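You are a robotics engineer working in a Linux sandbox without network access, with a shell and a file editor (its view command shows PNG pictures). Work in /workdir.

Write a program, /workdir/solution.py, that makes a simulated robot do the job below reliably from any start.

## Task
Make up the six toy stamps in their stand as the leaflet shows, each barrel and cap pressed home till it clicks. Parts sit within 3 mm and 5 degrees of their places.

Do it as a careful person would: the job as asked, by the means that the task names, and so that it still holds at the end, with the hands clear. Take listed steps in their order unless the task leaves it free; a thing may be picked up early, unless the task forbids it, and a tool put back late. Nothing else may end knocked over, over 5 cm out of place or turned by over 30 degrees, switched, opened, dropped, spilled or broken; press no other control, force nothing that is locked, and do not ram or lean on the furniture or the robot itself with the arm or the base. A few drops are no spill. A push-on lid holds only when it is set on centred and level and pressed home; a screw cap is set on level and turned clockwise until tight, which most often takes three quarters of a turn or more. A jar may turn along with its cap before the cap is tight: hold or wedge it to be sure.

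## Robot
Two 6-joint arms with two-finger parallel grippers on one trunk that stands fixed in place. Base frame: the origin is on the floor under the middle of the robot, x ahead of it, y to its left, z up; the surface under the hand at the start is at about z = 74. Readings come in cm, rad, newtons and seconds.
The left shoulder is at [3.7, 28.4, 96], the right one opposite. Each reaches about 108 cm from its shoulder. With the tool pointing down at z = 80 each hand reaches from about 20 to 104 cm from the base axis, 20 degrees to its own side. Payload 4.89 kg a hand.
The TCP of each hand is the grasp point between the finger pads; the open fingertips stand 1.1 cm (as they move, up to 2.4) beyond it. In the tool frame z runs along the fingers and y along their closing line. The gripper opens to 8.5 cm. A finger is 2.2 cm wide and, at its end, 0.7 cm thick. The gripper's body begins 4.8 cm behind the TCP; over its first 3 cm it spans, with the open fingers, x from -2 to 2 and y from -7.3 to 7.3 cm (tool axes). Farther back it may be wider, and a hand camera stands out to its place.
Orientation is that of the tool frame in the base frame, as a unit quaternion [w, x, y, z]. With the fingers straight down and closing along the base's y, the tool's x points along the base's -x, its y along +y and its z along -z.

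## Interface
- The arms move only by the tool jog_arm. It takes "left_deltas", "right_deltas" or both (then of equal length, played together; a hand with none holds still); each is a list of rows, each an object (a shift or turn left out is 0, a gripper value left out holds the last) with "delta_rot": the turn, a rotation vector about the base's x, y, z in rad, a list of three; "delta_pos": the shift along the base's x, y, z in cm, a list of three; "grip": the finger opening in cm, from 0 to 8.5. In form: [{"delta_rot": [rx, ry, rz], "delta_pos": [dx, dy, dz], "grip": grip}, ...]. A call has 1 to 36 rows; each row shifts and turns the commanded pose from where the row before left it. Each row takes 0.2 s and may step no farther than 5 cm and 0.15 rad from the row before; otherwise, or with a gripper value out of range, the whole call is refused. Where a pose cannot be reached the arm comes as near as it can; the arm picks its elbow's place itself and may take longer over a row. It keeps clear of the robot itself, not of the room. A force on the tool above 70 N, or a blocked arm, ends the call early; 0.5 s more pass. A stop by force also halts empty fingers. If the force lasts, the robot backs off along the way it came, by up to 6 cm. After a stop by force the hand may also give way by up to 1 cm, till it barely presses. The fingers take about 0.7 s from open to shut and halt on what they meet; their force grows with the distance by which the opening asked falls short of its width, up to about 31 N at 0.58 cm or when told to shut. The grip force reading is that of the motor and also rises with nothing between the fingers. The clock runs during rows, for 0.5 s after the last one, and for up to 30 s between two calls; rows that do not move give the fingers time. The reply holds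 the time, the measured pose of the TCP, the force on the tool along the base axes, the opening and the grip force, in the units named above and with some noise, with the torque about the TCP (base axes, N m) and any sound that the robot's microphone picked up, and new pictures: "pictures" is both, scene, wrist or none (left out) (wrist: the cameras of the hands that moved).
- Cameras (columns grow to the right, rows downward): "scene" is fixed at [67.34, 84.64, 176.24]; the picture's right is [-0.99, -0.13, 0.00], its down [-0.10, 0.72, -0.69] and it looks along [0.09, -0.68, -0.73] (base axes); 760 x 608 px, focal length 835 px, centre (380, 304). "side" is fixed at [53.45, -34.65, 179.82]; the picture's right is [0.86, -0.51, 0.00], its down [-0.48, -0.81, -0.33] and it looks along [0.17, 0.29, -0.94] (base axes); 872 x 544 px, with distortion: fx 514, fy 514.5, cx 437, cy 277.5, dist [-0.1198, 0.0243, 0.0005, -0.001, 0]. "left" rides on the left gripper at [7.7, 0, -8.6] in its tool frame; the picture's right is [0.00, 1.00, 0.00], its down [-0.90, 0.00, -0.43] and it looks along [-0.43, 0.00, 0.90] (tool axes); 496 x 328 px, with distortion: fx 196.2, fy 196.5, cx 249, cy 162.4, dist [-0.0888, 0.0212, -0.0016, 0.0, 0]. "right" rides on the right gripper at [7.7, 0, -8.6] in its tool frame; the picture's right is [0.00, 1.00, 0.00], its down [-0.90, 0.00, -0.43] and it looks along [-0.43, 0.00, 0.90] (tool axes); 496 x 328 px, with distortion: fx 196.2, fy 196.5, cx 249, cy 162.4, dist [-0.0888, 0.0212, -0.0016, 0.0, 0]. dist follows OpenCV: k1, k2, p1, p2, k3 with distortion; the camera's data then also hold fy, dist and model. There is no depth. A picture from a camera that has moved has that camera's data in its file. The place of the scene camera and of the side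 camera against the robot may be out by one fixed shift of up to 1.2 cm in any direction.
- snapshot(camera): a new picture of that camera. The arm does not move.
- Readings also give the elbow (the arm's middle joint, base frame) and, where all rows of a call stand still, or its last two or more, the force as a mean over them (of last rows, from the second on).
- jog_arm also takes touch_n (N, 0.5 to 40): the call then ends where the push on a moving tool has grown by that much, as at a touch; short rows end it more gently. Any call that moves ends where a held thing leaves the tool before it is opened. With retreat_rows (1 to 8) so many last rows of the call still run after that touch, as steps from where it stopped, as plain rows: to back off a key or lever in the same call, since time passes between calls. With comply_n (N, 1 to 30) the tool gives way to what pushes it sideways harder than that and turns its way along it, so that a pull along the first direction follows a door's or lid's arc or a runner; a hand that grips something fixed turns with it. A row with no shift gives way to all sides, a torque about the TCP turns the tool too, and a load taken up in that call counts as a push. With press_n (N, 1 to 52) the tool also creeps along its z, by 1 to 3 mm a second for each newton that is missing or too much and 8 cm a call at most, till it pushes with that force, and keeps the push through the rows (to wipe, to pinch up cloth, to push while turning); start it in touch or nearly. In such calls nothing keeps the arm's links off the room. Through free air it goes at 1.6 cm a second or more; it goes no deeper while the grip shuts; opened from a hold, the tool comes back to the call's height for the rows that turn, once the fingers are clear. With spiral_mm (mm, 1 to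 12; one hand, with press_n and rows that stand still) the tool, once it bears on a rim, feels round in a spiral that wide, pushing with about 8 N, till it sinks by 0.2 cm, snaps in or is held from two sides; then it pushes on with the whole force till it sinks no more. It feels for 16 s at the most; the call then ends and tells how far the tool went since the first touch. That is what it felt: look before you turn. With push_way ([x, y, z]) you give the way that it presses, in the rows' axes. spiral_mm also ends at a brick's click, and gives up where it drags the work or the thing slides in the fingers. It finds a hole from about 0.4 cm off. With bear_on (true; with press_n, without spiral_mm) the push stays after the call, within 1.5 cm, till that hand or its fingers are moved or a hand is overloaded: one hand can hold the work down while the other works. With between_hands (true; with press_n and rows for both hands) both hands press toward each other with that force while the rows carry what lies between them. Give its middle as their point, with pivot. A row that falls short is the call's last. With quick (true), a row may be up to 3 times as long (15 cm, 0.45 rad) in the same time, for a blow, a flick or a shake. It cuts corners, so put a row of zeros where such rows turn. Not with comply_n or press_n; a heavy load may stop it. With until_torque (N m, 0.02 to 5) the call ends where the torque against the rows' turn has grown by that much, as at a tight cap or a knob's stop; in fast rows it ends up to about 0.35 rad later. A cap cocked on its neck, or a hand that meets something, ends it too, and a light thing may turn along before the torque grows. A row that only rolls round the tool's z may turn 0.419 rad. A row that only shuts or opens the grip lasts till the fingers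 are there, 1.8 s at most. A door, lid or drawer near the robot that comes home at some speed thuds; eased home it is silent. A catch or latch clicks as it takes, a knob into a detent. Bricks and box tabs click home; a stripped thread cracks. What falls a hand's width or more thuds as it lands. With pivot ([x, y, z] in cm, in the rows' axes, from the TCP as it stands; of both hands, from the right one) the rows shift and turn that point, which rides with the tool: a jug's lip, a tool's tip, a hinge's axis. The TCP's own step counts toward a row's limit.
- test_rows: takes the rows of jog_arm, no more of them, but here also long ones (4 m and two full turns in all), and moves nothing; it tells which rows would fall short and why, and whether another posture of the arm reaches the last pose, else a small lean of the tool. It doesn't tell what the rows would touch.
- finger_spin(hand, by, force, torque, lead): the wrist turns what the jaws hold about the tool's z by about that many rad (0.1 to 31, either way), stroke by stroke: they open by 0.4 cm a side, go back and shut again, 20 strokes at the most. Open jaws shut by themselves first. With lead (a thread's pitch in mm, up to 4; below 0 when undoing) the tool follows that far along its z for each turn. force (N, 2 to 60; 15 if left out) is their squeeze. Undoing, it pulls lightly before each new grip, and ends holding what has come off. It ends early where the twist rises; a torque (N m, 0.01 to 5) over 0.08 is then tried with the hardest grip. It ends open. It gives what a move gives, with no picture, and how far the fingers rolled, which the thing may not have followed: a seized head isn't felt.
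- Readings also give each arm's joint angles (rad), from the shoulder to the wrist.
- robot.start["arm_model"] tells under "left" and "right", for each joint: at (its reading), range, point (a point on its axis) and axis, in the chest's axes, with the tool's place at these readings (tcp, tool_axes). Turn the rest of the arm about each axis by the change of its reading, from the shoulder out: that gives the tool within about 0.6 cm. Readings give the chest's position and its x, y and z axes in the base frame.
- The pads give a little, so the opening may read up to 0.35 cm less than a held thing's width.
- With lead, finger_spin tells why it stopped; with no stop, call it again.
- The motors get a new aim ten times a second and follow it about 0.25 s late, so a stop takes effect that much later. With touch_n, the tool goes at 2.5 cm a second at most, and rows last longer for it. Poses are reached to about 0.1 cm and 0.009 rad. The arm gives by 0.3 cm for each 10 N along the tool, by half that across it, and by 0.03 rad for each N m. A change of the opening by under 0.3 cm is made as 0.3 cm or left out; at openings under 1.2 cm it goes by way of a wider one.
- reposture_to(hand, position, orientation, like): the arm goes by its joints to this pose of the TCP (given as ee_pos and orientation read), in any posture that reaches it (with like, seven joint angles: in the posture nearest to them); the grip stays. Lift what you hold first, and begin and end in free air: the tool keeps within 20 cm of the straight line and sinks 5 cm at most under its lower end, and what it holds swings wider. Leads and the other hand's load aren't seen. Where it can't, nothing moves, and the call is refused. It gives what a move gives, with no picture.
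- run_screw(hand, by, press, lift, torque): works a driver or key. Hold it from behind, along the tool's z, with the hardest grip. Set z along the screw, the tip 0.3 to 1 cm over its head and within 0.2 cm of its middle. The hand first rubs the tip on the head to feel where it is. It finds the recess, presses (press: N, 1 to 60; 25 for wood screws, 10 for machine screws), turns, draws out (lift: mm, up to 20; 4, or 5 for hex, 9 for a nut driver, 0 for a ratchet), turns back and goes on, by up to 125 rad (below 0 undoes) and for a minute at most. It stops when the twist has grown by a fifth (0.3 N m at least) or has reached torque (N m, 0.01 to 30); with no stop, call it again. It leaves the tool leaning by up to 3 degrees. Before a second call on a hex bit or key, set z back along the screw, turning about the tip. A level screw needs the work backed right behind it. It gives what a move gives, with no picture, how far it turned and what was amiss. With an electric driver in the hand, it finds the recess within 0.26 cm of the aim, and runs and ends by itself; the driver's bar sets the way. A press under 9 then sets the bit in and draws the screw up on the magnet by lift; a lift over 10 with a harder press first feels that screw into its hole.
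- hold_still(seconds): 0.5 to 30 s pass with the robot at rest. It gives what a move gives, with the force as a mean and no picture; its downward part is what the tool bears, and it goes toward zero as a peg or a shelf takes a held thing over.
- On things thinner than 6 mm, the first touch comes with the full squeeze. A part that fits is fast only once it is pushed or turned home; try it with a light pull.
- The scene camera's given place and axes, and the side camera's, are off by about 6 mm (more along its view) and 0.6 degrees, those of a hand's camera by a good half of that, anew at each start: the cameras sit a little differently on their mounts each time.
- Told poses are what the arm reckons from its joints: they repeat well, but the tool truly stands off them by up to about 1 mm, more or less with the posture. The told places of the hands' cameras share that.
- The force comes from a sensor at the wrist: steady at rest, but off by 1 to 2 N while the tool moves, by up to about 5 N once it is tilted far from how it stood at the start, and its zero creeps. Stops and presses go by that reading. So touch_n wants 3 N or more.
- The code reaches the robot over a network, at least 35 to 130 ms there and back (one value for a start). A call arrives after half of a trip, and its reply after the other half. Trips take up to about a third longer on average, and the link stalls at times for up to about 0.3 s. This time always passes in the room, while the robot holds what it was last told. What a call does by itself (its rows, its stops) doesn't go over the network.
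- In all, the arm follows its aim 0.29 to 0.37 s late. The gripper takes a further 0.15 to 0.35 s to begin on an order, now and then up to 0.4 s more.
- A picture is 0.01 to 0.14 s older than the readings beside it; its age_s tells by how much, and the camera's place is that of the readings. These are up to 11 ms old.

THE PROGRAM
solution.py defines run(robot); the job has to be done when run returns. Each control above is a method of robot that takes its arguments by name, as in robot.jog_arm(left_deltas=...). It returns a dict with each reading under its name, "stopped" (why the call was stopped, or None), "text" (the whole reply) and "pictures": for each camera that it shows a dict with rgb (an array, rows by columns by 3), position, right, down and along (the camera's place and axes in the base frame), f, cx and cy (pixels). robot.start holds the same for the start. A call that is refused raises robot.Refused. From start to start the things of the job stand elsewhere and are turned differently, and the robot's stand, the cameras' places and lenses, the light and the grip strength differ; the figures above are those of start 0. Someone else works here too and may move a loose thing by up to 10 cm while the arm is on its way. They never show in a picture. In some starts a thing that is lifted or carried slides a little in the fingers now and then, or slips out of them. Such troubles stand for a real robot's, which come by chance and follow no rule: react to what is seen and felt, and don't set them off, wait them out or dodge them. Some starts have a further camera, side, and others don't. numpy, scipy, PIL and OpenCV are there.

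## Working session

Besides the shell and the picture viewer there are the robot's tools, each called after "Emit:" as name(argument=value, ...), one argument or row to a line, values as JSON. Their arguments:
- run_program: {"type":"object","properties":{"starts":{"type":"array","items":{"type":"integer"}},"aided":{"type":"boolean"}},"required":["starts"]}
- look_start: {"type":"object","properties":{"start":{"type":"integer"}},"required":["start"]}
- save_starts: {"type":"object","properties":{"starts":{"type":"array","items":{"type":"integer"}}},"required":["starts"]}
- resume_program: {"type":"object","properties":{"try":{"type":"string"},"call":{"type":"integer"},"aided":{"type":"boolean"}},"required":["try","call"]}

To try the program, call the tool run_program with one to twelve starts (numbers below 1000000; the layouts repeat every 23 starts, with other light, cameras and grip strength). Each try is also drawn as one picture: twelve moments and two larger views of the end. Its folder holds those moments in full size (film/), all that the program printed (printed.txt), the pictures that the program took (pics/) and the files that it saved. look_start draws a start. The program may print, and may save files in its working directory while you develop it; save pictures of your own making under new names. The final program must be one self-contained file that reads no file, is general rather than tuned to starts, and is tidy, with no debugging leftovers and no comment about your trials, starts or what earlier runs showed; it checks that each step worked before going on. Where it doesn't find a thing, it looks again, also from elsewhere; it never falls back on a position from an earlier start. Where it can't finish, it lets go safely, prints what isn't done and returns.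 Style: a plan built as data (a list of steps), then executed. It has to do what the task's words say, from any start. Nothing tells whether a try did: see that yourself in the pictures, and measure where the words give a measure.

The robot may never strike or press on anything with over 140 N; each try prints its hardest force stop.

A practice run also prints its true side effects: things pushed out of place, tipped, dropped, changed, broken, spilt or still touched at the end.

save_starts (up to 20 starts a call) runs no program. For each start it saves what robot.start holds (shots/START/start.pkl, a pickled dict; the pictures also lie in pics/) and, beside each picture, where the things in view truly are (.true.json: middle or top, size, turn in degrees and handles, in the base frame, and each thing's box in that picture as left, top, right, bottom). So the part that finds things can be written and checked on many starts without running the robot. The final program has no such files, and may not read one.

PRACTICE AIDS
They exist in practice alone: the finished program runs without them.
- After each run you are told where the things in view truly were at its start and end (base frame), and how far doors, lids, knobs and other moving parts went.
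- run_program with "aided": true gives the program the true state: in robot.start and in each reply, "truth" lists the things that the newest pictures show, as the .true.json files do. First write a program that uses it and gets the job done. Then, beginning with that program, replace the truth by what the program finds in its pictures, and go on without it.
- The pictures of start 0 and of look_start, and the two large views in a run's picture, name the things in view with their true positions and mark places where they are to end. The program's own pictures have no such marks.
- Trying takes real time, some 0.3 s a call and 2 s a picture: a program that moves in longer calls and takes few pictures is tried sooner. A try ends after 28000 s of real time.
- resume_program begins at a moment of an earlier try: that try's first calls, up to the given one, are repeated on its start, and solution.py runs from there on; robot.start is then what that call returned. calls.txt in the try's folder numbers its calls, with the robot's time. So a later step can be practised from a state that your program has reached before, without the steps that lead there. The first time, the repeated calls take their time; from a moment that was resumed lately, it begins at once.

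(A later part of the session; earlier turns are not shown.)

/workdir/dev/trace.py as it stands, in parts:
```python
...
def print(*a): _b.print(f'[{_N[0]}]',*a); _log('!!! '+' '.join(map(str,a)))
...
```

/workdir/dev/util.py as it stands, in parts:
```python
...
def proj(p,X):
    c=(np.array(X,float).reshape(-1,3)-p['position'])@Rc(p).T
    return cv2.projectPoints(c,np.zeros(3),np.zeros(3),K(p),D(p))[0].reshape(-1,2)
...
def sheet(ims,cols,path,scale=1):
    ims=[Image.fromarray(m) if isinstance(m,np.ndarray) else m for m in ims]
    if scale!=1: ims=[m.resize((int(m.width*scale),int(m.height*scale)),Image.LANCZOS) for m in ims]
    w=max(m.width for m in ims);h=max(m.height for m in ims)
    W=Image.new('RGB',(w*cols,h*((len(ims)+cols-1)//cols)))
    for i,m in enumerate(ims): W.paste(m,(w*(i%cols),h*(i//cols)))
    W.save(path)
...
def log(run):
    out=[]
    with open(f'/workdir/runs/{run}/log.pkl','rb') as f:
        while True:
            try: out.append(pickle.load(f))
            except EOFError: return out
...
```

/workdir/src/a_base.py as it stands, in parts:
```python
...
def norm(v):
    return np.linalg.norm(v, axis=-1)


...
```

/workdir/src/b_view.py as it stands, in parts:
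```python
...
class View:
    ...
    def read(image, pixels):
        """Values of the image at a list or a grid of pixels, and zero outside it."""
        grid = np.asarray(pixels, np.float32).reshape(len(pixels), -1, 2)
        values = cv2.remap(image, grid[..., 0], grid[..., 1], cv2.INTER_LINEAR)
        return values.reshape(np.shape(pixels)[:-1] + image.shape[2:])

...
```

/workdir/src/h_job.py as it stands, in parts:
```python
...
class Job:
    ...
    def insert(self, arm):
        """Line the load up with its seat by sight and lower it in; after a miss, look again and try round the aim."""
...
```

Emit:
run_program(
  starts=[300,301,303,306,307,311,313,316,319,321],
  aided=true,
)

```text
start 300: the program ran to its end; ended at 921 s after 348 calls; force stops 0; side effects: none; picture: runs/019_start300/film.png
truly, at the start (base frame, cm): red dust cup middle [79.2, 27.8, 75.5], turned 114.0 degrees; orange dust cup middle [71.2, 8.7, 75.5], turned -142.0 degrees; yellow dust cup middle [71.0, -5.0, 75.5], turned 41.0 degrees; green dust cup middle [86.3, 22.8, 75.5], turned 11.0 degrees; blue dust cup middle [70.7, 30.0, 75.5], turned -48.0 degrees; purple dust cup middle [96.3, 16.3, 75.5], turned -86.0 degrees; red stamp barrel middle [83.2, -31.7, 76.2], turned 142.0 degrees; red picture cap middle [71.5, 20.5, 75.3], turned -116.0 degrees; orange stamp barrel middle [83.8, -16.4, 76.2], turned 174.0 degrees; orange picture cap middle [97.2, 3.1, 75.3], turned -13.0 degrees; yellow stamp barrel middle [91.3, -15.0, 76.2], turned -24.0 degrees; yellow picture cap middle [89.9, 13.5, 75.3], turned 35.0 degrees; green stamp barrel middle [94.9, -7.6, 76.2], turned -60.0 degrees; green picture cap middle [96.2, -35.8, 75.1], turned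 -9.0 degrees; blue stamp barrel middle [92.5, 22.3, 76.2], turned 102.0 degrees; blue picture cap middle [77.6, -14.6, 75.3], turned 3.0 degrees
truly, at the end (base frame, cm): red dust cup middle [87.8, 6.3, 77.5], turned 100.0 degrees; orange dust cup middle [87.8, 0.1, 77.5], turned -147.0 degrees; yellow dust cup middle [87.9, -6.0, 77.5], turned 30.0 degrees; green dust cup middle [86.3, 22.8, 75.5], turned 11.0 degrees; blue dust cup middle [70.7, 30.0, 75.5], turned -48.0 degrees; purple dust cup middle [96.3, 16.3, 75.5], turned -86.0 degrees; red stamp barrel middle [87.8, 6.3, 79.6], turned -87.0 degrees; red picture cap middle [87.8, 6.3, 81.7], turned -90.0 degrees; orange stamp barrel middle [87.8, 0.1, 79.6], turned 119.0 degrees; orange picture cap middle [94.2, 4.7, 75.3], turned -122.0 degrees; yellow stamp barrel middle [87.9, -6.0, 79.6], turned -157.0 degrees; yellow picture cap middle [89.9, 13.5, 75.3], turned 35.0 degrees; green stamp barrel middle [77.4, -21.9, 76.2], turned 39.0 degrees; green picture cap middle [96.2, -35.8, 75.1], turned -10.0 degrees; blue stamp barrel middle [92.4, 22.2, 76.2], turned 162.0 degrees; blue picture cap middle [77.6, -14.6, 75.3], turned 3.0 degrees
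[158] fit the yellow barrel: the yellow barrel is no longer between the fingers
[238] fit the orange cap: the orange cap is no longer between the fingers
[252] fit the orange cap: there is no room to take the orange cap
[265] fit the orange cap: there is no room to take the orange cap
[281] fit the orange cap: there is no room to take the orange cap
[294] fit the orange cap: there is no room to take the orange cap
[307] fit the orange cap: there is no room to take the orange cap
[347] fit the orange cap: the orange cap was not found
[347] Not done: fit the orange cap; fit the yellow cap; fit the green cup; fit the blue cup; fit the purple cup; fit the green barrel; fit the blue barrel; fit the purple barrel; fit the green cap; fit the blue cap; fit the purple cap; check the red stamp; check the orange stamp; check the yellow stamp; check the green stamp; check the blue stamp; check the purple stamp

start 301: the program ran to its end; ended at 1496 s after 569 calls; force stops 0; side effects: none; picture: runs/019_start301/film.png
truly, at the start (base frame, cm): red dust cup middle [76.7, 25.8, 75.5], turned 92.0 degrees; orange dust cup middle [77.5, 10.2, 75.5], turned -90.0 degrees; yellow dust cup middle [64.5, -35.0, 75.5], turned -52.0 degrees; green dust cup middle [77.3, 18.9, 75.5], turned 50.0 degrees; blue dust cup middle [70.7, 25.7, 75.5], turned 156.0 degrees; purple dust cup middle [84.9, 17.9, 75.5], turned 22.0 degrees; red stamp barrel middle [80.4, -53.8, 75.6], turned -76.0 degrees; red picture cap middle [66.6, 2.9, 75.3], turned -167.0 degrees; orange stamp barrel middle [92.5, -3.3, 76.2], turned -124.0 degrees; orange picture cap middle [70.9, -21.3, 75.3], turned -163.0 degrees; yellow stamp barrel middle [88.4, -25.0, 76.2], turned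 -166.0 degrees; yellow picture cap middle [83.5, 26.7, 75.3], turned -74.0 degrees; green stamp barrel middle [81.4, -25.1, 76.2], turned 138.0 degrees; green picture cap middle [91.7, -18.9, 75.3], turned -121.0 degrees; blue stamp barrel middle [64.6, 12.0, 76.2], turned -62.0 degrees; blue picture cap middle [91.9, -39.5, 75.3], turned -13.0 degrees
truly, at the end (base frame, cm): red dust cup middle [82.8, 1.4, 77.5], turned 85.0 degrees; orange dust cup middle [82.9, -4.8, 77.5], turned -101.0 degrees; yellow dust cup middle [82.9, -11.0, 77.5], turned -29.0 degrees; green dust cup middle [76.7, 1.4, 77.5], turned 38.0 degrees; blue dust cup middle [76.7, -4.8, 77.5], turned 132.0 degrees; purple dust cup middle [76.7, -11.0, 77.5], turned 29.0 degrees; red stamp barrel middle [82.8, 1.4, 79.6], turned 37.0 degrees; red picture cap middle [82.8, 1.4, 81.7], turned -89.0 degrees; orange stamp barrel middle [82.9, -4.8, 79.6], turned -180.0 degrees; orange picture cap middle [82.9, -4.8, 81.7], turned -161.0 degrees; yellow stamp barrel middle [82.9, -11.0, 79.6], turned -82.0 degrees; yellow picture cap middle [82.9, -11.0, 81.7], turned -90.0 degrees; green stamp barrel middle [76.7, 1.4, 79.6], turned -139.0 degrees; green picture cap middle [76.7, 1.4, 81.7], turned -90.0 degrees; blue stamp barrel middle [76.7, -4.8, 79.6], turned -156.0 degrees; blue picture cap middle [76.7, -4.8, 81.7], turned -89.0 degrees
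[262] fit the purple cup: the purple cup is no longer between the fingers
[357] fit the purple barrel: the purple barrel is no longer between the fingers
[418] fit the blue cap: the blue cap is no longer between the fingers
[455] fit the blue cap: the blue cap was not found
[475] fit the blue cap: the blue cap is no longer between the fingers
[568] All six stamps are made up.

start 303: the program ran to its end; ended at 1918 s after 729 calls; force stops 0; side effects: none; picture: runs/019_start303/film.png
truly, at the start (base frame, cm): red dust cup middle [71.1, 14.1, 75.5], turned 144.0 degrees; orange dust cup middle [92.3, 4.1, 75.5], turned 145.0 degrees; yellow dust cup middle [86.4, -37.1, 75.5], turned -100.0 degrees; green dust cup middle [65.1, 13.0, 75.5], turned -46.0 degrees; blue dust cup middle [74.8, 6.7, 75.5], turned -26.0 degrees; purple dust cup middle [93.1, 12.9, 75.5], turned -134.0 degrees; red stamp barrel middle [63.8, -33.1, 76.2], turned -125.0 degrees; red picture cap middle [80.4, 7.7, 75.3], turned -44.0 degrees; orange stamp barrel middle [89.5, -10.4, 76.2], turned -121.0 degrees; orange picture cap middle [70.2, -17.2, 75.3], turned 12.0 degrees; yellow stamp barrel middle [91.4, -17.4, 76.2], turned -86.0 degrees; yellow picture cap middle [68.9, 7.6, 75.3], turned -13.0 degrees; green stamp barrel middle [83.1, -56.5, 75.6], turned -104.0 degrees; green picture cap middle [88.2, -43.3, 75.3], turned 46.0 degrees; blue stamp barrel middle [67.4, 1.0, 76.2], turned 5.0 degrees; blue picture cap middle [93.5, -33.2, 75.3], turned -9.0 degrees
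truly, at the end (base frame, cm): red dust cup middle [82.8, -3.6, 77.5], turned 132.0 degrees; orange dust cup middle [82.8, -9.7, 77.5], turned 120.0 degrees; yellow dust cup middle [82.8, -16.0, 77.5], turned -87.0 degrees; green dust cup middle [76.6, -3.7, 77.5], turned -60.0 degrees; blue dust cup middle [76.7, -9.8, 77.5], turned -48.0 degrees; purple dust cup middle [76.6, -16.0, 77.5], turned -146.0 degrees; red stamp barrel middle [82.8, -3.6, 79.6], turned -55.0 degrees; red picture cap middle [82.8, -3.6, 81.7], turned -90.0 degrees; orange stamp barrel middle [82.8, -9.7, 79.6], turned -169.0 degrees; orange picture cap middle [82.8, -9.7, 81.7], turned 18.0 degrees; yellow stamp barrel middle [82.8, -16.0, 79.6], turned -129.0 degrees; yellow picture cap middle [82.8, -16.0, 81.7], turned -18.0 degrees; green stamp barrel middle [76.6, -3.7, 79.6], turned 122.0 degrees; green picture cap middle [76.6, -3.7, 81.7], turned 54.0 degrees; blue stamp barrel middle [76.7, -9.8, 79.6], turned -180.0 degrees; blue picture cap middle [76.7, -9.8, 81.7], turned -92.0 degrees
[104] fit the red barrel: the red barrel is no longer between the fingers
[143] fit the red barrel: the red barrel was not found
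[426] fit the purple barrel: the purple barrel is no longer between the fingers
[465] fit the purple barrel: the purple barrel was not found
[506] fit the green cap: the green cap is no longer between the fingers
[543] fit the green cap: the green cap was not found
[580] fit the blue cap: the blue cap is no longer between the fingers
[634] fit the blue cap: the blue cap was not found
[666] fit the blue cap: the blue cap is no longer between the fingers
[728] All six stamps are made up.

start 306: the program ran to its end; ended at 1896 s after 727 calls; force stops 0; side effects: none; picture: runs/019_start306/film.png
truly, at the start (base frame, cm): red dust cup middle [69.1, 6.7, 75.5], turned 149.0 degrees; orange dust cup middle [74.2, 21.5, 75.5], turned 142.0 degrees; yellow dust cup middle [63.4, -5.8, 75.5], turned -39.0 degrees; green dust cup middle [82.0, 10.6, 75.5], turned 23.0 degrees; blue dust cup middle [64.4, 15.6, 75.5], turned -73.0 degrees; purple dust cup middle [87.8, 7.0, 75.5], turned -67.0 degrees; red stamp barrel middle [65.6, -46.2, 75.6], turned -77.0 degrees; red picture cap middle [71.9, 14.3, 75.3], turned 104.0 degrees; orange stamp barrel middle [90.2, -6.8, 76.2], turned -25.0 degrees; orange picture cap middle [83.0, -40.9, 75.3], turned 123.0 degrees; yellow stamp barrel middle [72.9, -31.4, 76.2], turned 164.0 degrees; yellow picture cap middle [86.9, 17.9, 75.3], turned -16.0 degrees; green stamp barrel middle [93.5, -40.6, 76.2], turned 153.0 degrees; green picture cap middle [88.0, -36.6, 75.3], turned -5.0 degrees; blue stamp barrel middle [65.6, 0.7, 76.2], turned 153.0 degrees; blue picture cap middle [62.9, -33.6, 75.2], turned 2.0 degrees
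truly, at the end (base frame, cm): red dust cup middle [82.8, -3.7, 77.5], turned 129.0 degrees; orange dust cup middle [82.8, -9.8, 77.5], turned 131.0 degrees; yellow dust cup middle [82.9, -16.1, 77.5], turned -55.0 degrees; green dust cup middle [76.6, -3.6, 77.5], turned 26.0 degrees; blue dust cup middle [76.6, -9.8, 77.5], turned -74.0 degrees; purple dust cup middle [76.6, -16.0, 77.5], turned -92.0 degrees; red stamp barrel middle [82.8, -3.7, 79.6], turned -144.0 degrees; red picture cap middle [82.8, -3.7, 81.7], turned -90.0 degrees; orange stamp barrel middle [82.8, -9.8, 79.6], turned -126.0 degrees; orange picture cap middle [82.8, -9.8, 81.7], turned 161.0 degrees; yellow stamp barrel middle [82.8, -16.1, 79.6], turned -61.0 degrees; yellow picture cap middle [82.8, -16.1, 81.7], turned -17.0 degrees; green stamp barrel middle [76.6, -3.6, 79.6], turned 119.0 degrees; green picture cap middle [76.6, -3.6, 81.7], turned 54.0 degrees; blue stamp barrel middle [76.6, -9.8, 79.6], turned 129.0 degrees; blue picture cap middle [76.6, -9.8, 81.7], turned -91.0 degrees
[80] fit the orange cup: the fingers shut to 2.5 cm, which is not the width of the orange cup
[171] fit the orange barrel: the orange barrel is no longer between the fingers
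[307] fit the blue cup: the blue cup is no longer between the fingers
[441] fit the blue cap: the blue cap is no longer between the fingers
[469] fit the blue cap: the blue cap, or something beside it, has moved
[528] fit the purple cap: the purple cap is no longer between the fingers
[567] fit the purple cap: the purple cap was not found
[603] fit the purple cap: the purple cap was not found
[617] fit the purple cap: there is no room to take the purple cap
[654] fit the purple cap: the purple cap was not found
[690] fit the purple cap: the purple cap was not found
[726] fit the purple cap: the purple cap was not found
[726] Not done: fit the purple cap; check the red stamp; check the orange stamp; check the yellow stamp; check the green stamp; check the blue stamp; check the purple stamp

start 307: the program ran to its end; ended at 633 s after 234 calls; force stops 0; side effects: none; picture: runs/019_start307/film.png
truly, at the start (base frame, cm): red dust cup middle [81.8, 29.0, 75.5], turned -94.0 degrees; orange dust cup middle [76.5, 14.7, 75.5], turned -156.0 degrees; yellow dust cup middle [68.0, -8.4, 75.5], turned 63.0 degrees; green dust cup middle [87.8, 27.9, 75.5], turned -129.0 degrees; blue dust cup middle [64.7, 30.0, 75.5], turned 64.0 degrees; purple dust cup middle [70.0, 23.8, 75.5], turned 95.0 degrees; red stamp barrel middle [79.7, -30.9, 76.2], turned -42.0 degrees; red picture cap middle [69.7, 9.8, 75.3], turned -73.0 degrees; orange stamp barrel middle [93.6, -9.9, 76.2], turned -126.0 degrees; orange picture cap middle [63.7, 1.2, 75.3], turned 124.0 degrees; yellow stamp barrel middle [69.7, -15.8, 76.2], turned -54.0 degrees; yellow picture cap middle [90.2, 9.1, 75.3], turned 70.0 degrees; green stamp barrel middle [65.4,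 -28.8, 76.2], turned -71.0 degrees; green picture cap middle [93.2, 2.0, 75.3], turned -5.0 degrees; blue stamp barrel middle [69.6, 18.3, 76.2], turned 23.0 degrees; blue picture cap middle [91.5, -35.5, 75.1], turned -153.0 degrees
truly, at the end (base frame, cm): red dust cup middle [82.8, 6.3, 77.5], turned -108.0 degrees; orange dust cup middle [82.8, 0.2, 77.5], turned -168.0 degrees; yellow dust cup middle [82.8, -6.0, 77.5], turned 61.0 degrees; green dust cup middle [87.8, 27.9, 75.5], turned -129.0 degrees; blue dust cup middle [64.7, 30.0, 75.5], turned 64.0 degrees; purple dust cup middle [70.0, 23.8, 75.5], turned 95.0 degrees; red stamp barrel middle [82.8, 6.3, 79.6], turned -180.0 degrees; red picture cap middle [69.7, 9.8, 75.3], turned -73.0 degrees; orange stamp barrel middle [88.1, 6.5, 76.2], turned 41.0 degrees; orange picture cap middle [63.7, 1.2, 75.3], turned 124.0 degrees; yellow stamp barrel middle [69.7, -15.8, 76.2], turned -54.0 degrees; yellow picture cap middle [67.9, -4.5, 75.3], turned 42.0 degrees; green stamp barrel middle [65.4, -28.8, 76.2], turned -71.0 degrees; green picture cap middle [77.9, 16.2, 75.3], turned 0.0 degrees; blue stamp barrel middle [69.6, 18.3, 76.2], turned 23.0 degrees; blue picture cap middle [91.5, -35.5, 75.1], turned -153.0 degrees
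[125] fit the orange barrel: the orange barrel is no longer between the fingers
[165] fit the orange barrel: the green cap is no longer between the fingers
[179] fit the orange barrel: there is no room to take the orange barrel
[193] fit the orange barrel: there is no room to take the orange barrel
[206] fit the orange barrel: there is no room to take the orange barrel
[219] fit the orange barrel: there is no room to take the orange barrel
[232] fit the orange barrel: there is no room to take the orange barrel
[233] Not done: fit the orange barrel; fit the yellow barrel; fit the red cap; fit the orange cap; fit the yellow cap; fit the green cup; fit the blue cup; fit the purple cup; fit the green barrel; fit the blue barrel; fit the purple barrel; fit the green cap; fit the blue cap; fit the purple cap; check the red stamp; check the orange stamp; check the yellow stamp; check the green stamp; check the blue stamp; check the purple stamp

start 311: the program ran to its end; ended at 868 s after 358 calls; force stops 0; side effects: none; picture: runs/019_start311/film.png
truly, at the start (base frame, cm): red dust cup middle [82.3, 23.2, 75.5], turned -48.0 degrees; orange dust cup middle [77.3, 13.5, 75.5], turned 73.0 degrees; yellow dust cup middle [85.9, -36.4, 75.5], turned -91.0 degrees; green dust cup middle [91.8, 4.2, 75.5], turned -30.0 degrees; blue dust cup middle [66.7, 9.4, 75.5], turned -68.0 degrees; purple dust cup middle [64.4, 21.9, 75.5], turned -144.0 degrees; red stamp barrel middle [99.3, -30.1, 75.6], turned -148.0 degrees; red picture cap middle [72.1, 11.9, 75.3], turned 96.0 degrees; orange stamp barrel middle [63.7, -7.6, 76.2], turned 128.0 degrees; orange picture cap middle [94.8, -18.3, 75.1], turned 1.0 degrees; yellow stamp barrel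 middle [65.3, -38.3, 76.2], turned 47.0 degrees; yellow picture cap middle [67.4, 2.9, 75.3], turned 90.0 degrees; green stamp barrel middle [73.9, -27.2, 76.2], turned 76.0 degrees; green picture cap middle [82.2, -17.7, 75.3], turned -37.0 degrees; blue stamp barrel middle [86.0, 11.8, 76.2], turned 20.0 degrees; blue picture cap middle [88.7, -21.8, 75.3], turned -59.0 degrees
truly, at the end (base frame, cm): red dust cup middle [82.8, 1.4, 77.5], turned -59.0 degrees; orange dust cup middle [82.8, -4.8, 77.5], turned 61.0 degrees; yellow dust cup middle [82.9, -11.0, 77.5], turned -91.0 degrees; green dust cup middle [91.8, 4.2, 75.5], turned -30.0 degrees; blue dust cup middle [66.7, 9.4, 75.5], turned -68.0 degrees; purple dust cup middle [64.4, 21.9, 75.5], turned -144.0 degrees; red stamp barrel middle [82.8, 1.4, 79.6], turned -21.0 degrees; red picture cap middle [72.1, 11.9, 75.3], turned 96.0 degrees; orange stamp barrel middle [82.9, -11.0, 79.5], turned -62.0 degrees; orange picture cap middle [94.8, -18.3, 75.1], turned 2.0 degrees; yellow stamp barrel middle [65.3, -38.3, 76.2], turned 47.0 degrees; yellow picture cap middle [67.4, 2.9, 75.3], turned 90.0 degrees; green stamp barrel middle [73.9, -27.2, 76.2], turned 76.0 degrees; green picture cap middle [82.2, -17.7, 75.3], turned -37.0 degrees; blue stamp barrel middle [86.0, 11.8, 76.2], turned 20.0 degrees; blue picture cap middle [88.7, -21.8, 75.3], turned -59.0 degrees
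[135] fit the orange barrel: the orange barrel is no longer between the fingers
[178] fit the orange barrel: the orange barrel was not found
[218] fit the orange barrel: the orange barrel was not found
[258] fit the orange barrel: the orange barrel was not found
[275] fit the orange barrel: two looks at the orange barrel did not agree
[317] fit the orange barrel: the orange barrel was not found
[357] fit the orange barrel: the orange barrel was not found
[357] Not done: fit the orange barrel; fit the yellow barrel; fit the red cap; fit the orange cap; fit the yellow cap; fit the green cup; fit the blue cup; fit the purple cup; fit the green barrel; fit the blue barrel; fit the purple barrel; fit the green cap; fit the blue cap; fit the purple cap; check the red stamp; check the orange stamp; check the yellow stamp; check the green stamp; check the blue stamp; check the purple stamp

start 313: the program ran to its end; ended at 1572 s after 588 calls; force stops 0; side effects: none; picture: runs/019_start313/film.png
truly, at the start (base frame, cm): red dust cup middle [79.9, 34.2, 75.5], turned -90.0 degrees; orange dust cup middle [91.6, 16.7, 75.5], turned 86.0 degrees; yellow dust cup middle [75.5, -21.9, 75.5], turned -10.0 degrees; green dust cup middle [64.9, 26.7, 75.5], turned 159.0 degrees; blue dust cup middle [83.5, 18.8, 75.5], turned -90.0 degrees; purple dust cup middle [86.0, 36.4, 75.5], turned 16.0 degrees; red stamp barrel middle [86.5, -27.7, 76.2], turned 85.0 degrees; red picture cap middle [74.9, 33.0, 75.3], turned 74.0 degrees; orange stamp barrel middle [91.6, 2.3, 76.2], turned 70.0 degrees; orange picture cap middle [90.7, 9.4, 75.3], turned -66.0 degrees; yellow stamp barrel middle [64.3, -17.4, 76.2], turned -146.0 degrees; yellow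 picture cap middle [88.7, 21.6, 75.3], turned 104.0 degrees; green stamp barrel middle [93.7, -11.2, 76.2], turned 117.0 degrees; green picture cap middle [68.8, 1.7, 75.3], turned 143.0 degrees; blue stamp barrel middle [82.5, 23.3, 76.2], turned -160.0 degrees; blue picture cap middle [87.0, -19.6, 75.3], turned 16.0 degrees
truly, at the end (base frame, cm): red dust cup middle [82.8, 11.4, 77.5], turned -93.0 degrees; orange dust cup middle [82.8, 5.2, 77.5], turned 73.0 degrees; yellow dust cup middle [82.8, -1.0, 77.5], turned -11.0 degrees; green dust cup middle [76.7, 11.3, 77.5], turned 148.0 degrees; blue dust cup middle [76.6, 5.2, 77.5], turned -82.0 degrees; purple dust cup middle [76.6, -1.1, 77.5], turned -7.0 degrees; red stamp barrel middle [82.8, 11.4, 79.6], turned -58.0 degrees; red picture cap middle [82.8, 11.4, 81.7], turned -90.0 degrees; orange stamp barrel middle [82.8, 5.2, 79.6], turned 87.0 degrees; orange picture cap middle [82.8, 5.2, 81.7], turned -54.0 degrees; yellow stamp barrel middle [82.8, -1.0, 79.6], turned -64.0 degrees; yellow picture cap middle [82.8, -1.0, 81.7], turned 54.0 degrees; green stamp barrel middle [76.7, 11.3, 79.6], turned -179.0 degrees; green picture cap middle [76.7, 11.3, 81.7], turned 126.0 degrees; blue stamp barrel middle [76.6, 5.2, 79.6], turned -159.0 degrees; blue picture cap middle [76.6, 5.2, 81.7], turned -92.0 degrees
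[222] fit the yellow cap: the yellow cap is no longer between the fingers
[278] fit the blue cup: the blue cup is no longer between the fingers
[399] fit the purple barrel: the purple barrel is no longer between the fingers
[438] fit the purple barrel: the purple barrel was not found
[468] fit the purple barrel: the purple barrel is no longer between the fingers
[587] All six stamps are made up.

start 316: the program ran to its end; ended at 1093 s after 434 calls; force stops 0; side effects: none; picture: runs/019_start316/film.png
truly, at the start (base frame, cm): red dust cup middle [78.0, 34.5, 75.5], turned -18.0 degrees; orange dust cup middle [92.5, 27.0, 75.5], turned 109.0 degrees; yellow dust cup middle [77.9, -8.2, 75.5], turned -45.0 degrees; green dust cup middle [73.0, 21.5, 75.5], turned -117.0 degrees; blue dust cup middle [70.0, 36.6, 75.5], turned -33.0 degrees; purple dust cup middle [84.1, 28.2, 75.5], turned -10.0 degrees; red stamp barrel middle [81.3, -19.1, 76.2], turned 91.0 degrees; red picture cap middle [70.5, 15.3, 75.3], turned 83.0 degrees; orange stamp barrel middle [70.0, 4.2, 76.2], turned 20.0 degrees; orange picture cap middle [64.8, -20.2, 75.3], turned -59.0 degrees; yellow stamp barrel middle [63.7, -4.4, 76.2], turned 133.0 degrees; yellow picture cap middle [67.4, 28.6, 75.3], turned -42.0 degrees; green stamp barrel middle [71.7, -15.7, 76.2], turned 92.0 degrees; green picture cap middle [94.8, -22.1, 75.1], turned -120.0 degrees; blue stamp barrel middle [79.5, 20.1, 76.2], turned 28.0 degrees; blue picture cap middle [68.9, -29.0, 75.3], turned 167.0 degrees
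truly, at the end (base frame, cm): red dust cup middle [82.9, 11.3, 77.5], turned -28.0 degrees; orange dust cup middle [82.8, 5.1, 77.5], turned 96.0 degrees; yellow dust cup middle [82.8, -1.0, 77.5], turned -45.0 degrees; green dust cup middle [76.6, 11.3, 77.5], turned -129.0 degrees; blue dust cup middle [76.7, 5.1, 77.5], turned -57.0 degrees; purple dust cup middle [76.6, -1.1, 77.5], turned 35.0 degrees; red stamp barrel middle [82.9, 11.3, 79.6], turned -54.0 degrees; red picture cap middle [82.9, 11.3, 81.7], turned -90.0 degrees; orange stamp barrel middle [82.8, 5.1, 79.6], turned 106.0 degrees; orange picture cap middle [82.8, 5.1, 81.7], turned -55.0 degrees; yellow stamp barrel middle [82.8, -1.0, 79.6], turned -61.0 degrees; yellow picture cap middle [82.8, -1.0, 81.7], turned -90.0 degrees; green stamp barrel middle [76.6, 11.3, 79.6], turned 137.0 degrees; green picture cap middle [76.6, 11.3, 81.7], turned -90.0 degrees; blue stamp barrel middle [76.7, 5.1, 79.6], turned -169.0 degrees; blue picture cap middle [76.7, 5.1, 81.7], turned -92.0 degrees
[254] fit the purple cup: the purple cup is no longer between the fingers
[433] All six stamps are made up.

start 319: the program ran to its end; ended at 950 s after 354 calls; force stops 0; side effects: none; picture: runs/019_start319/film.png
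truly, at the start (base frame, cm): red dust cup middle [80.3, 22.0, 75.5], turned 147.0 degrees; orange dust cup middle [72.5, 23.0, 75.5], turned -112.0 degrees; yellow dust cup middle [69.0, -40.2, 75.4], turned -118.0 degrees; green dust cup middle [87.6, 19.1, 75.5], turned -2.0 degrees; blue dust cup middle [73.8, 5.4, 75.5], turned -4.0 degrees; purple dust cup middle [83.7, 9.0, 75.5], turned 158.0 degrees; red stamp barrel middle [96.5, -11.0, 76.2], turned -176.0 degrees; red picture cap middle [71.8, 15.7, 75.3], turned 147.0 degrees; orange stamp barrel middle [88.9, -28.2, 76.2], turned 48.0 degrees; orange picture cap middle [67.7, 4.6, 75.2], turned -3.0 degrees; yellow stamp barrel middle [72.4, -5.1, 76.2], turned -86.0 degrees; yellow picture cap middle [97.0, 6.2, 75.3], turned -71.0 degrees; green stamp barrel middle [98.5, -5.3, 76.2], turned 118.0 degrees; green picture cap middle [79.9, -36.6, 75.3], turned 60.0 degrees; blue stamp barrel middle [78.0, 10.3, 76.2], turned -79.0 degrees; blue picture cap middle [95.5, -40.7, 75.1], turned -56.0 degrees
truly, at the end (base frame, cm): red dust cup middle [87.8, 1.4, 77.5], turned 133.0 degrees; orange dust cup middle [85.8, 9.2, 76.4], turned 112.0 degrees; yellow dust cup middle [69.0, -40.2, 75.4], turned -118.0 degrees; green dust cup middle [87.6, 19.1, 75.5], turned -2.0 degrees; blue dust cup middle [73.8, 5.4, 75.5], turned -4.0 degrees; purple dust cup middle [83.7, 9.0, 75.5], turned 157.0 degrees; red stamp barrel middle [96.5, -11.0, 76.2], turned -176.0 degrees; red picture cap middle [71.8, 15.7, 75.3], turned 147.0 degrees; orange stamp barrel middle [88.9, -28.2, 76.2], turned 48.0 degrees; orange picture cap middle [67.7, 4.6, 75.2], turned -3.0 degrees; yellow stamp barrel middle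 [72.4, -5.1, 76.2], turned -86.0 degrees; yellow picture cap middle [97.0, 6.2, 75.3], turned -71.0 degrees; green stamp barrel middle [74.7, -19.8, 76.2], turned 119.0 degrees; green picture cap middle [79.9, -36.6, 75.3], turned 60.0 degrees; blue stamp barrel middle [78.0, 10.3, 76.2], turned -79.0 degrees; blue picture cap middle [95.5, -40.7, 75.1], turned -56.0 degrees
[93] fit the orange cup: the orange cup is no longer between the fingers
[137] fit the orange cup: the orange cup was not found
[179] fit the orange cup: the orange cup was not found
[223] fit the orange cup: the orange cup was not found
[267] fit the orange cup: the orange cup was not found
[309] fit the orange cup: the orange cup was not found
[353] fit the orange cup: the orange cup was not found
[353] Not done: fit the orange cup; fit the yellow cup; fit the red barrel; fit the orange barrel; fit the yellow barrel; fit the red cap; fit the orange cap; fit the yellow cap; fit the green cup; fit the blue cup; fit the purple cup; fit the green barrel; fit the blue barrel; fit the purple barrel; fit the green cap; fit the blue cap; fit the purple cap; check the red stamp; check the orange stamp; check the yellow stamp; check the green stamp; check the blue stamp; check the purple stamp

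start 321: the program ran to its end; ended at 963 s after 359 calls; force stops 0; side effects: none; picture: runs/019_start321/film.png
truly, at the start (base frame, cm): red dust cup middle [83.4, 22.6, 75.5], turned 72.0 degrees; orange dust cup middle [75.2, 14.7, 75.5], turned 177.0 degrees; yellow dust cup middle [89.8, -28.9, 75.5], turned -40.0 degrees; green dust cup middle [83.1, 15.2, 75.5], turned 96.0 degrees; blue dust cup middle [64.4, 25.7, 75.5], turned 77.0 degrees; purple dust cup middle [65.6, 3.9, 75.5], turned 3.0 degrees; red stamp barrel middle [78.8, -31.3, 76.2], turned 166.0 degrees; red picture cap middle [92.8, 12.4, 75.3], turned -104.0 degrees; orange stamp barrel middle [60.4, -28.2, 75.6], turned -163.0 degrees; orange picture cap middle [71.5, -38.7, 75.3], turned -84.0 degrees; yellow stamp barrel middle [90.2, -5.5, 76.2], turned 90.0 degrees; yellow picture cap middle [91.2, 19.4, 75.3], turned -88.0 degrees; green stamp barrel middle [63.5, -20.0, 76.2], turned 50.0 degrees; green picture cap middle [72.9, -31.6, 75.3], turned -16.0 degrees; blue stamp barrel middle [92.9, 3.4, 76.2], turned -11.0 degrees; blue picture cap middle [93.6, -35.7, 75.3], turned -72.0 degrees
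truly, at the end (base frame, cm): red dust cup middle [82.8, 1.4, 77.5], turned 60.0 degrees; orange dust cup middle [82.8, -4.8, 77.5], turned 165.0 degrees; yellow dust cup middle [82.8, -11.0, 77.5], turned -39.0 degrees; green dust cup middle [83.1, 15.2, 75.5], turned 96.0 degrees; blue dust cup middle [64.4, 25.7, 75.5], turned 77.0 degrees; purple dust cup middle [65.6, 3.9, 75.5], turned 3.0 degrees; red stamp barrel middle [82.8, 1.4, 79.6], turned -125.0 degrees; red picture cap middle [82.8, 1.4, 81.7], turned -91.0 degrees; orange stamp barrel middle [82.8, -4.8, 79.6], turned 122.0 degrees; orange picture cap middle [82.8, -4.8, 81.7], turned -55.0 degrees; yellow stamp barrel middle [82.8, -11.0, 79.6], turned 2.0 degrees; yellow picture cap middle [87.5, -4.9, 75.3], turned 8.0 degrees; green stamp barrel middle [63.5, -19.9, 76.2], turned 50.0 degrees; green picture cap middle [72.9, -31.6, 75.3], turned -16.0 degrees; blue stamp barrel middle [92.9, 3.4, 76.2], turned -11.0 degrees; blue picture cap middle [93.6, -35.7, 75.3], turned -72.0 degrees
[164] fit the yellow barrel: the yellow barrel is no longer between the fingers
[255] fit the yellow cap: the yellow cap is no longer between the fingers
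[276] fit the yellow cap: the yellow cap is no longer between the fingers
[293] fit the yellow cap: there is no room to take the yellow cap
[308] fit the yellow cap: there is no room to take the yellow cap
[324] fit the yellow cap: there is no room to take the yellow cap
[341] fit the yellow cap: two looks at the yellow cap did not agree
[357] fit the yellow cap: there is no room to take the yellow cap
[358] Not done: fit the yellow cap; fit the green cup; fit the blue cup; fit the purple cup; fit the green barrel; fit the blue barrel; fit the purple barrel; fit the green cap; fit the blue cap; fit the purple cap; check the red stamp; check the orange stamp; check the yellow stamp; check the green stamp; check the blue stamp; check the purple stamp
```

```bash
cd /workdir && for r in 300 306 307 311 319 321; do echo "== $r"; grep -E "FORCED|!!!|find:|plan:|set_aside" runs/019_start$r/trace.txt | awk '/FORCED/{n=NR} {l[NR]=$0} END{for(i=n;i<=NR&&i<n+7;i++)print l[i]}' | cut -c1-150; done; python - <<'E'
import sys,re; sys.path.insert(0,'dev')
from util import *
ims=[]
for r,name in ((300,'orange picture cap'),(307,'orange stamp barrel'),(321,'yellow picture cap'),(311,'orange stamp barrel'),(319,'orange dust cup'),(306,None)):
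    L=log(f'019_start{r}')
    if name:
        best=None
        for i in range(len(L)-110,len(L)):
            x=L[i][2]; t=[t for t in x.get('truth') or [] if t['name']==name]
            if t and x.get('pictures'):
                p=list(x['pictures'].values())[0]; d=np.linalg.norm(np.array(p['position'])-t[0]['centre']); uv=proj(p,t[0]['centre'])[0]
                d+=np.linalg.norm(uv-[248,140])/10
                if best is None or d<best[0]: best=d,i,p,t[0]
        print(r,best[1],best[3]); ims.append(best[2]['rgb'])
    else:
        i=[int(m) for m in re.findall(r'\[(\d+)\] find: purple cap',open(f'runs/019_start{r}/trace.txt').read())][-1]; ims.append(list(L[i][2]['pictures'].values())[0]['rgb'])
sheet(ims,3,'v/a.png')
E
```

```text
== 300
[237] FORCED DROP orange cap row 11
[238] !!! fit the orange cap: the orange cap is no longer between the fingers
[252] find: orange cap 0.72 [94.08, 4.75, 75.29] tilt 180.0 ax 71 x -180.0
[252] !!! fit the orange cap: there is no room to take the orange cap
[265] find: orange cap 0.74 [94.06, 4.75, 75.29] tilt 180.0 ax -125 x -180.0
[265] !!! fit the orange cap: there is no room to take the orange cap
[281] find: orange cap 0.74 [94.1, 4.75, 75.29] tilt 180.0 ax -172 x -180.0
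== 306
[527] FORCED DROP purple cap row 8
[528] !!! fit the purple cap: the purple cap is no longer between the fingers
[567] !!! fit the purple cap: the purple cap was not found
[603] !!! fit the purple cap: the purple cap was not found
[617] find: purple cap 0.75 [80.05, -5.7, 78.02] tilt 2.0 ax -137 x -54.7
[617] !!! fit the purple cap: there is no room to take the purple cap
[654] !!! fit the purple cap: the purple cap was not found
== 307
[164] FORCED DROP green cap row 10
[165] !!! fit the orange barrel: the green cap is no longer between the fingers
[179] find: orange barrel 0.81 [88.1, 6.48, 76.18] tilt 93.4 ax -68 x 112.0
[179] !!! fit the orange barrel: there is no room to take the orange barrel
[193] find: orange barrel 0.85 [88.15, 6.49, 76.18] tilt 93.4 ax -67 x 113.2
[193] !!! fit the orange barrel: there is no room to take the orange barrel
[206] find: orange barrel 0.92 [88.13, 6.49, 76.18] tilt 93.4 ax -67 x 112.7
== 311
[134] FORCED DROP orange barrel row 29
[135] !!! fit the orange barrel: the orange barrel is no longer between the fingers
[178] !!! fit the orange barrel: the orange barrel was not found
[218] !!! fit the orange barrel: the orange barrel was not found
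[258] !!! fit the orange barrel: the orange barrel was not found
[275] !!! fit the orange barrel: two looks at the orange barrel did not agree
[317] !!! fit the orange barrel: the orange barrel was not found
== 319
[92] FORCED DROP orange cup row 8
[93] !!! fit the orange cup: the orange cup is no longer between the fingers
[137] !!! fit the orange cup: the orange cup was not found
[179] !!! fit the orange cup: the orange cup was not found
[223] !!! fit the orange cup: the orange cup was not found
[267] !!! fit the orange cup: the orange cup was not found
[309] !!! fit the orange cup: the orange cup was not found
== 321
[275] FORCED DROP yellow cap row 10
[276] !!! fit the yellow cap: the yellow cap is no longer between the fingers
[293] find: yellow cap 0.67 [87.48, -4.88, 75.24] tilt 175.0 ax -132 x 179.9
[293] !!! fit the yellow cap: there is no room to take the yellow cap
[308] find: yellow cap 0.68 [87.46, -4.84, 75.18] tilt 174.7 ax 104 x -179.9
[308] !!! fit the yellow cap: there is no room to take the yellow cap
[324] find: yellow cap 0.69 [87.45, -4.93, 75.2] tilt 174.9 ax -133 x 179.8
300 281 {'name': 'orange picture cap', 'centre': [94.2, 4.7, 75.3], 'size': [3.1, 3.1, 1.4], 'yaw': -122.0, 'tilt': 180, 'foot_top_z': [74.6, 76.0]}
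307 144 {'name': 'orange stamp barrel', 'centre': [88.1, 6.5, 76.2], 'size': [3.3, 3.3, 4.5], 'yaw': 41.0, 'tilt': 94, 'foot_top_z': [74.1, 78.3]}
321 272 {'name': 'yellow picture cap', 'centre': [90.2, 13.9, 75.3], 'size': [3.1, 3.1, 1.4], 'yaw': -81.0, 'tilt': 0, 'foot_top_z': [74.6, 76.0]}
311 288 {'name': 'orange stamp barrel', 'centre': [82.9, -11.0, 79.5], 'size': [3.3, 3.3, 4.5], 'yaw': -62.0, 'tilt': 0, 'foot_top_z': [77.3, 81.8]}
319 322 {'name': 'orange dust cup', 'centre': [85.8, 9.2, 76.4], 'size': [3.4, 3.4, 1.8], 'yaw': 112.0, 'tilt': 129, 'foot_top_z': [74.1, 78.7]}
```

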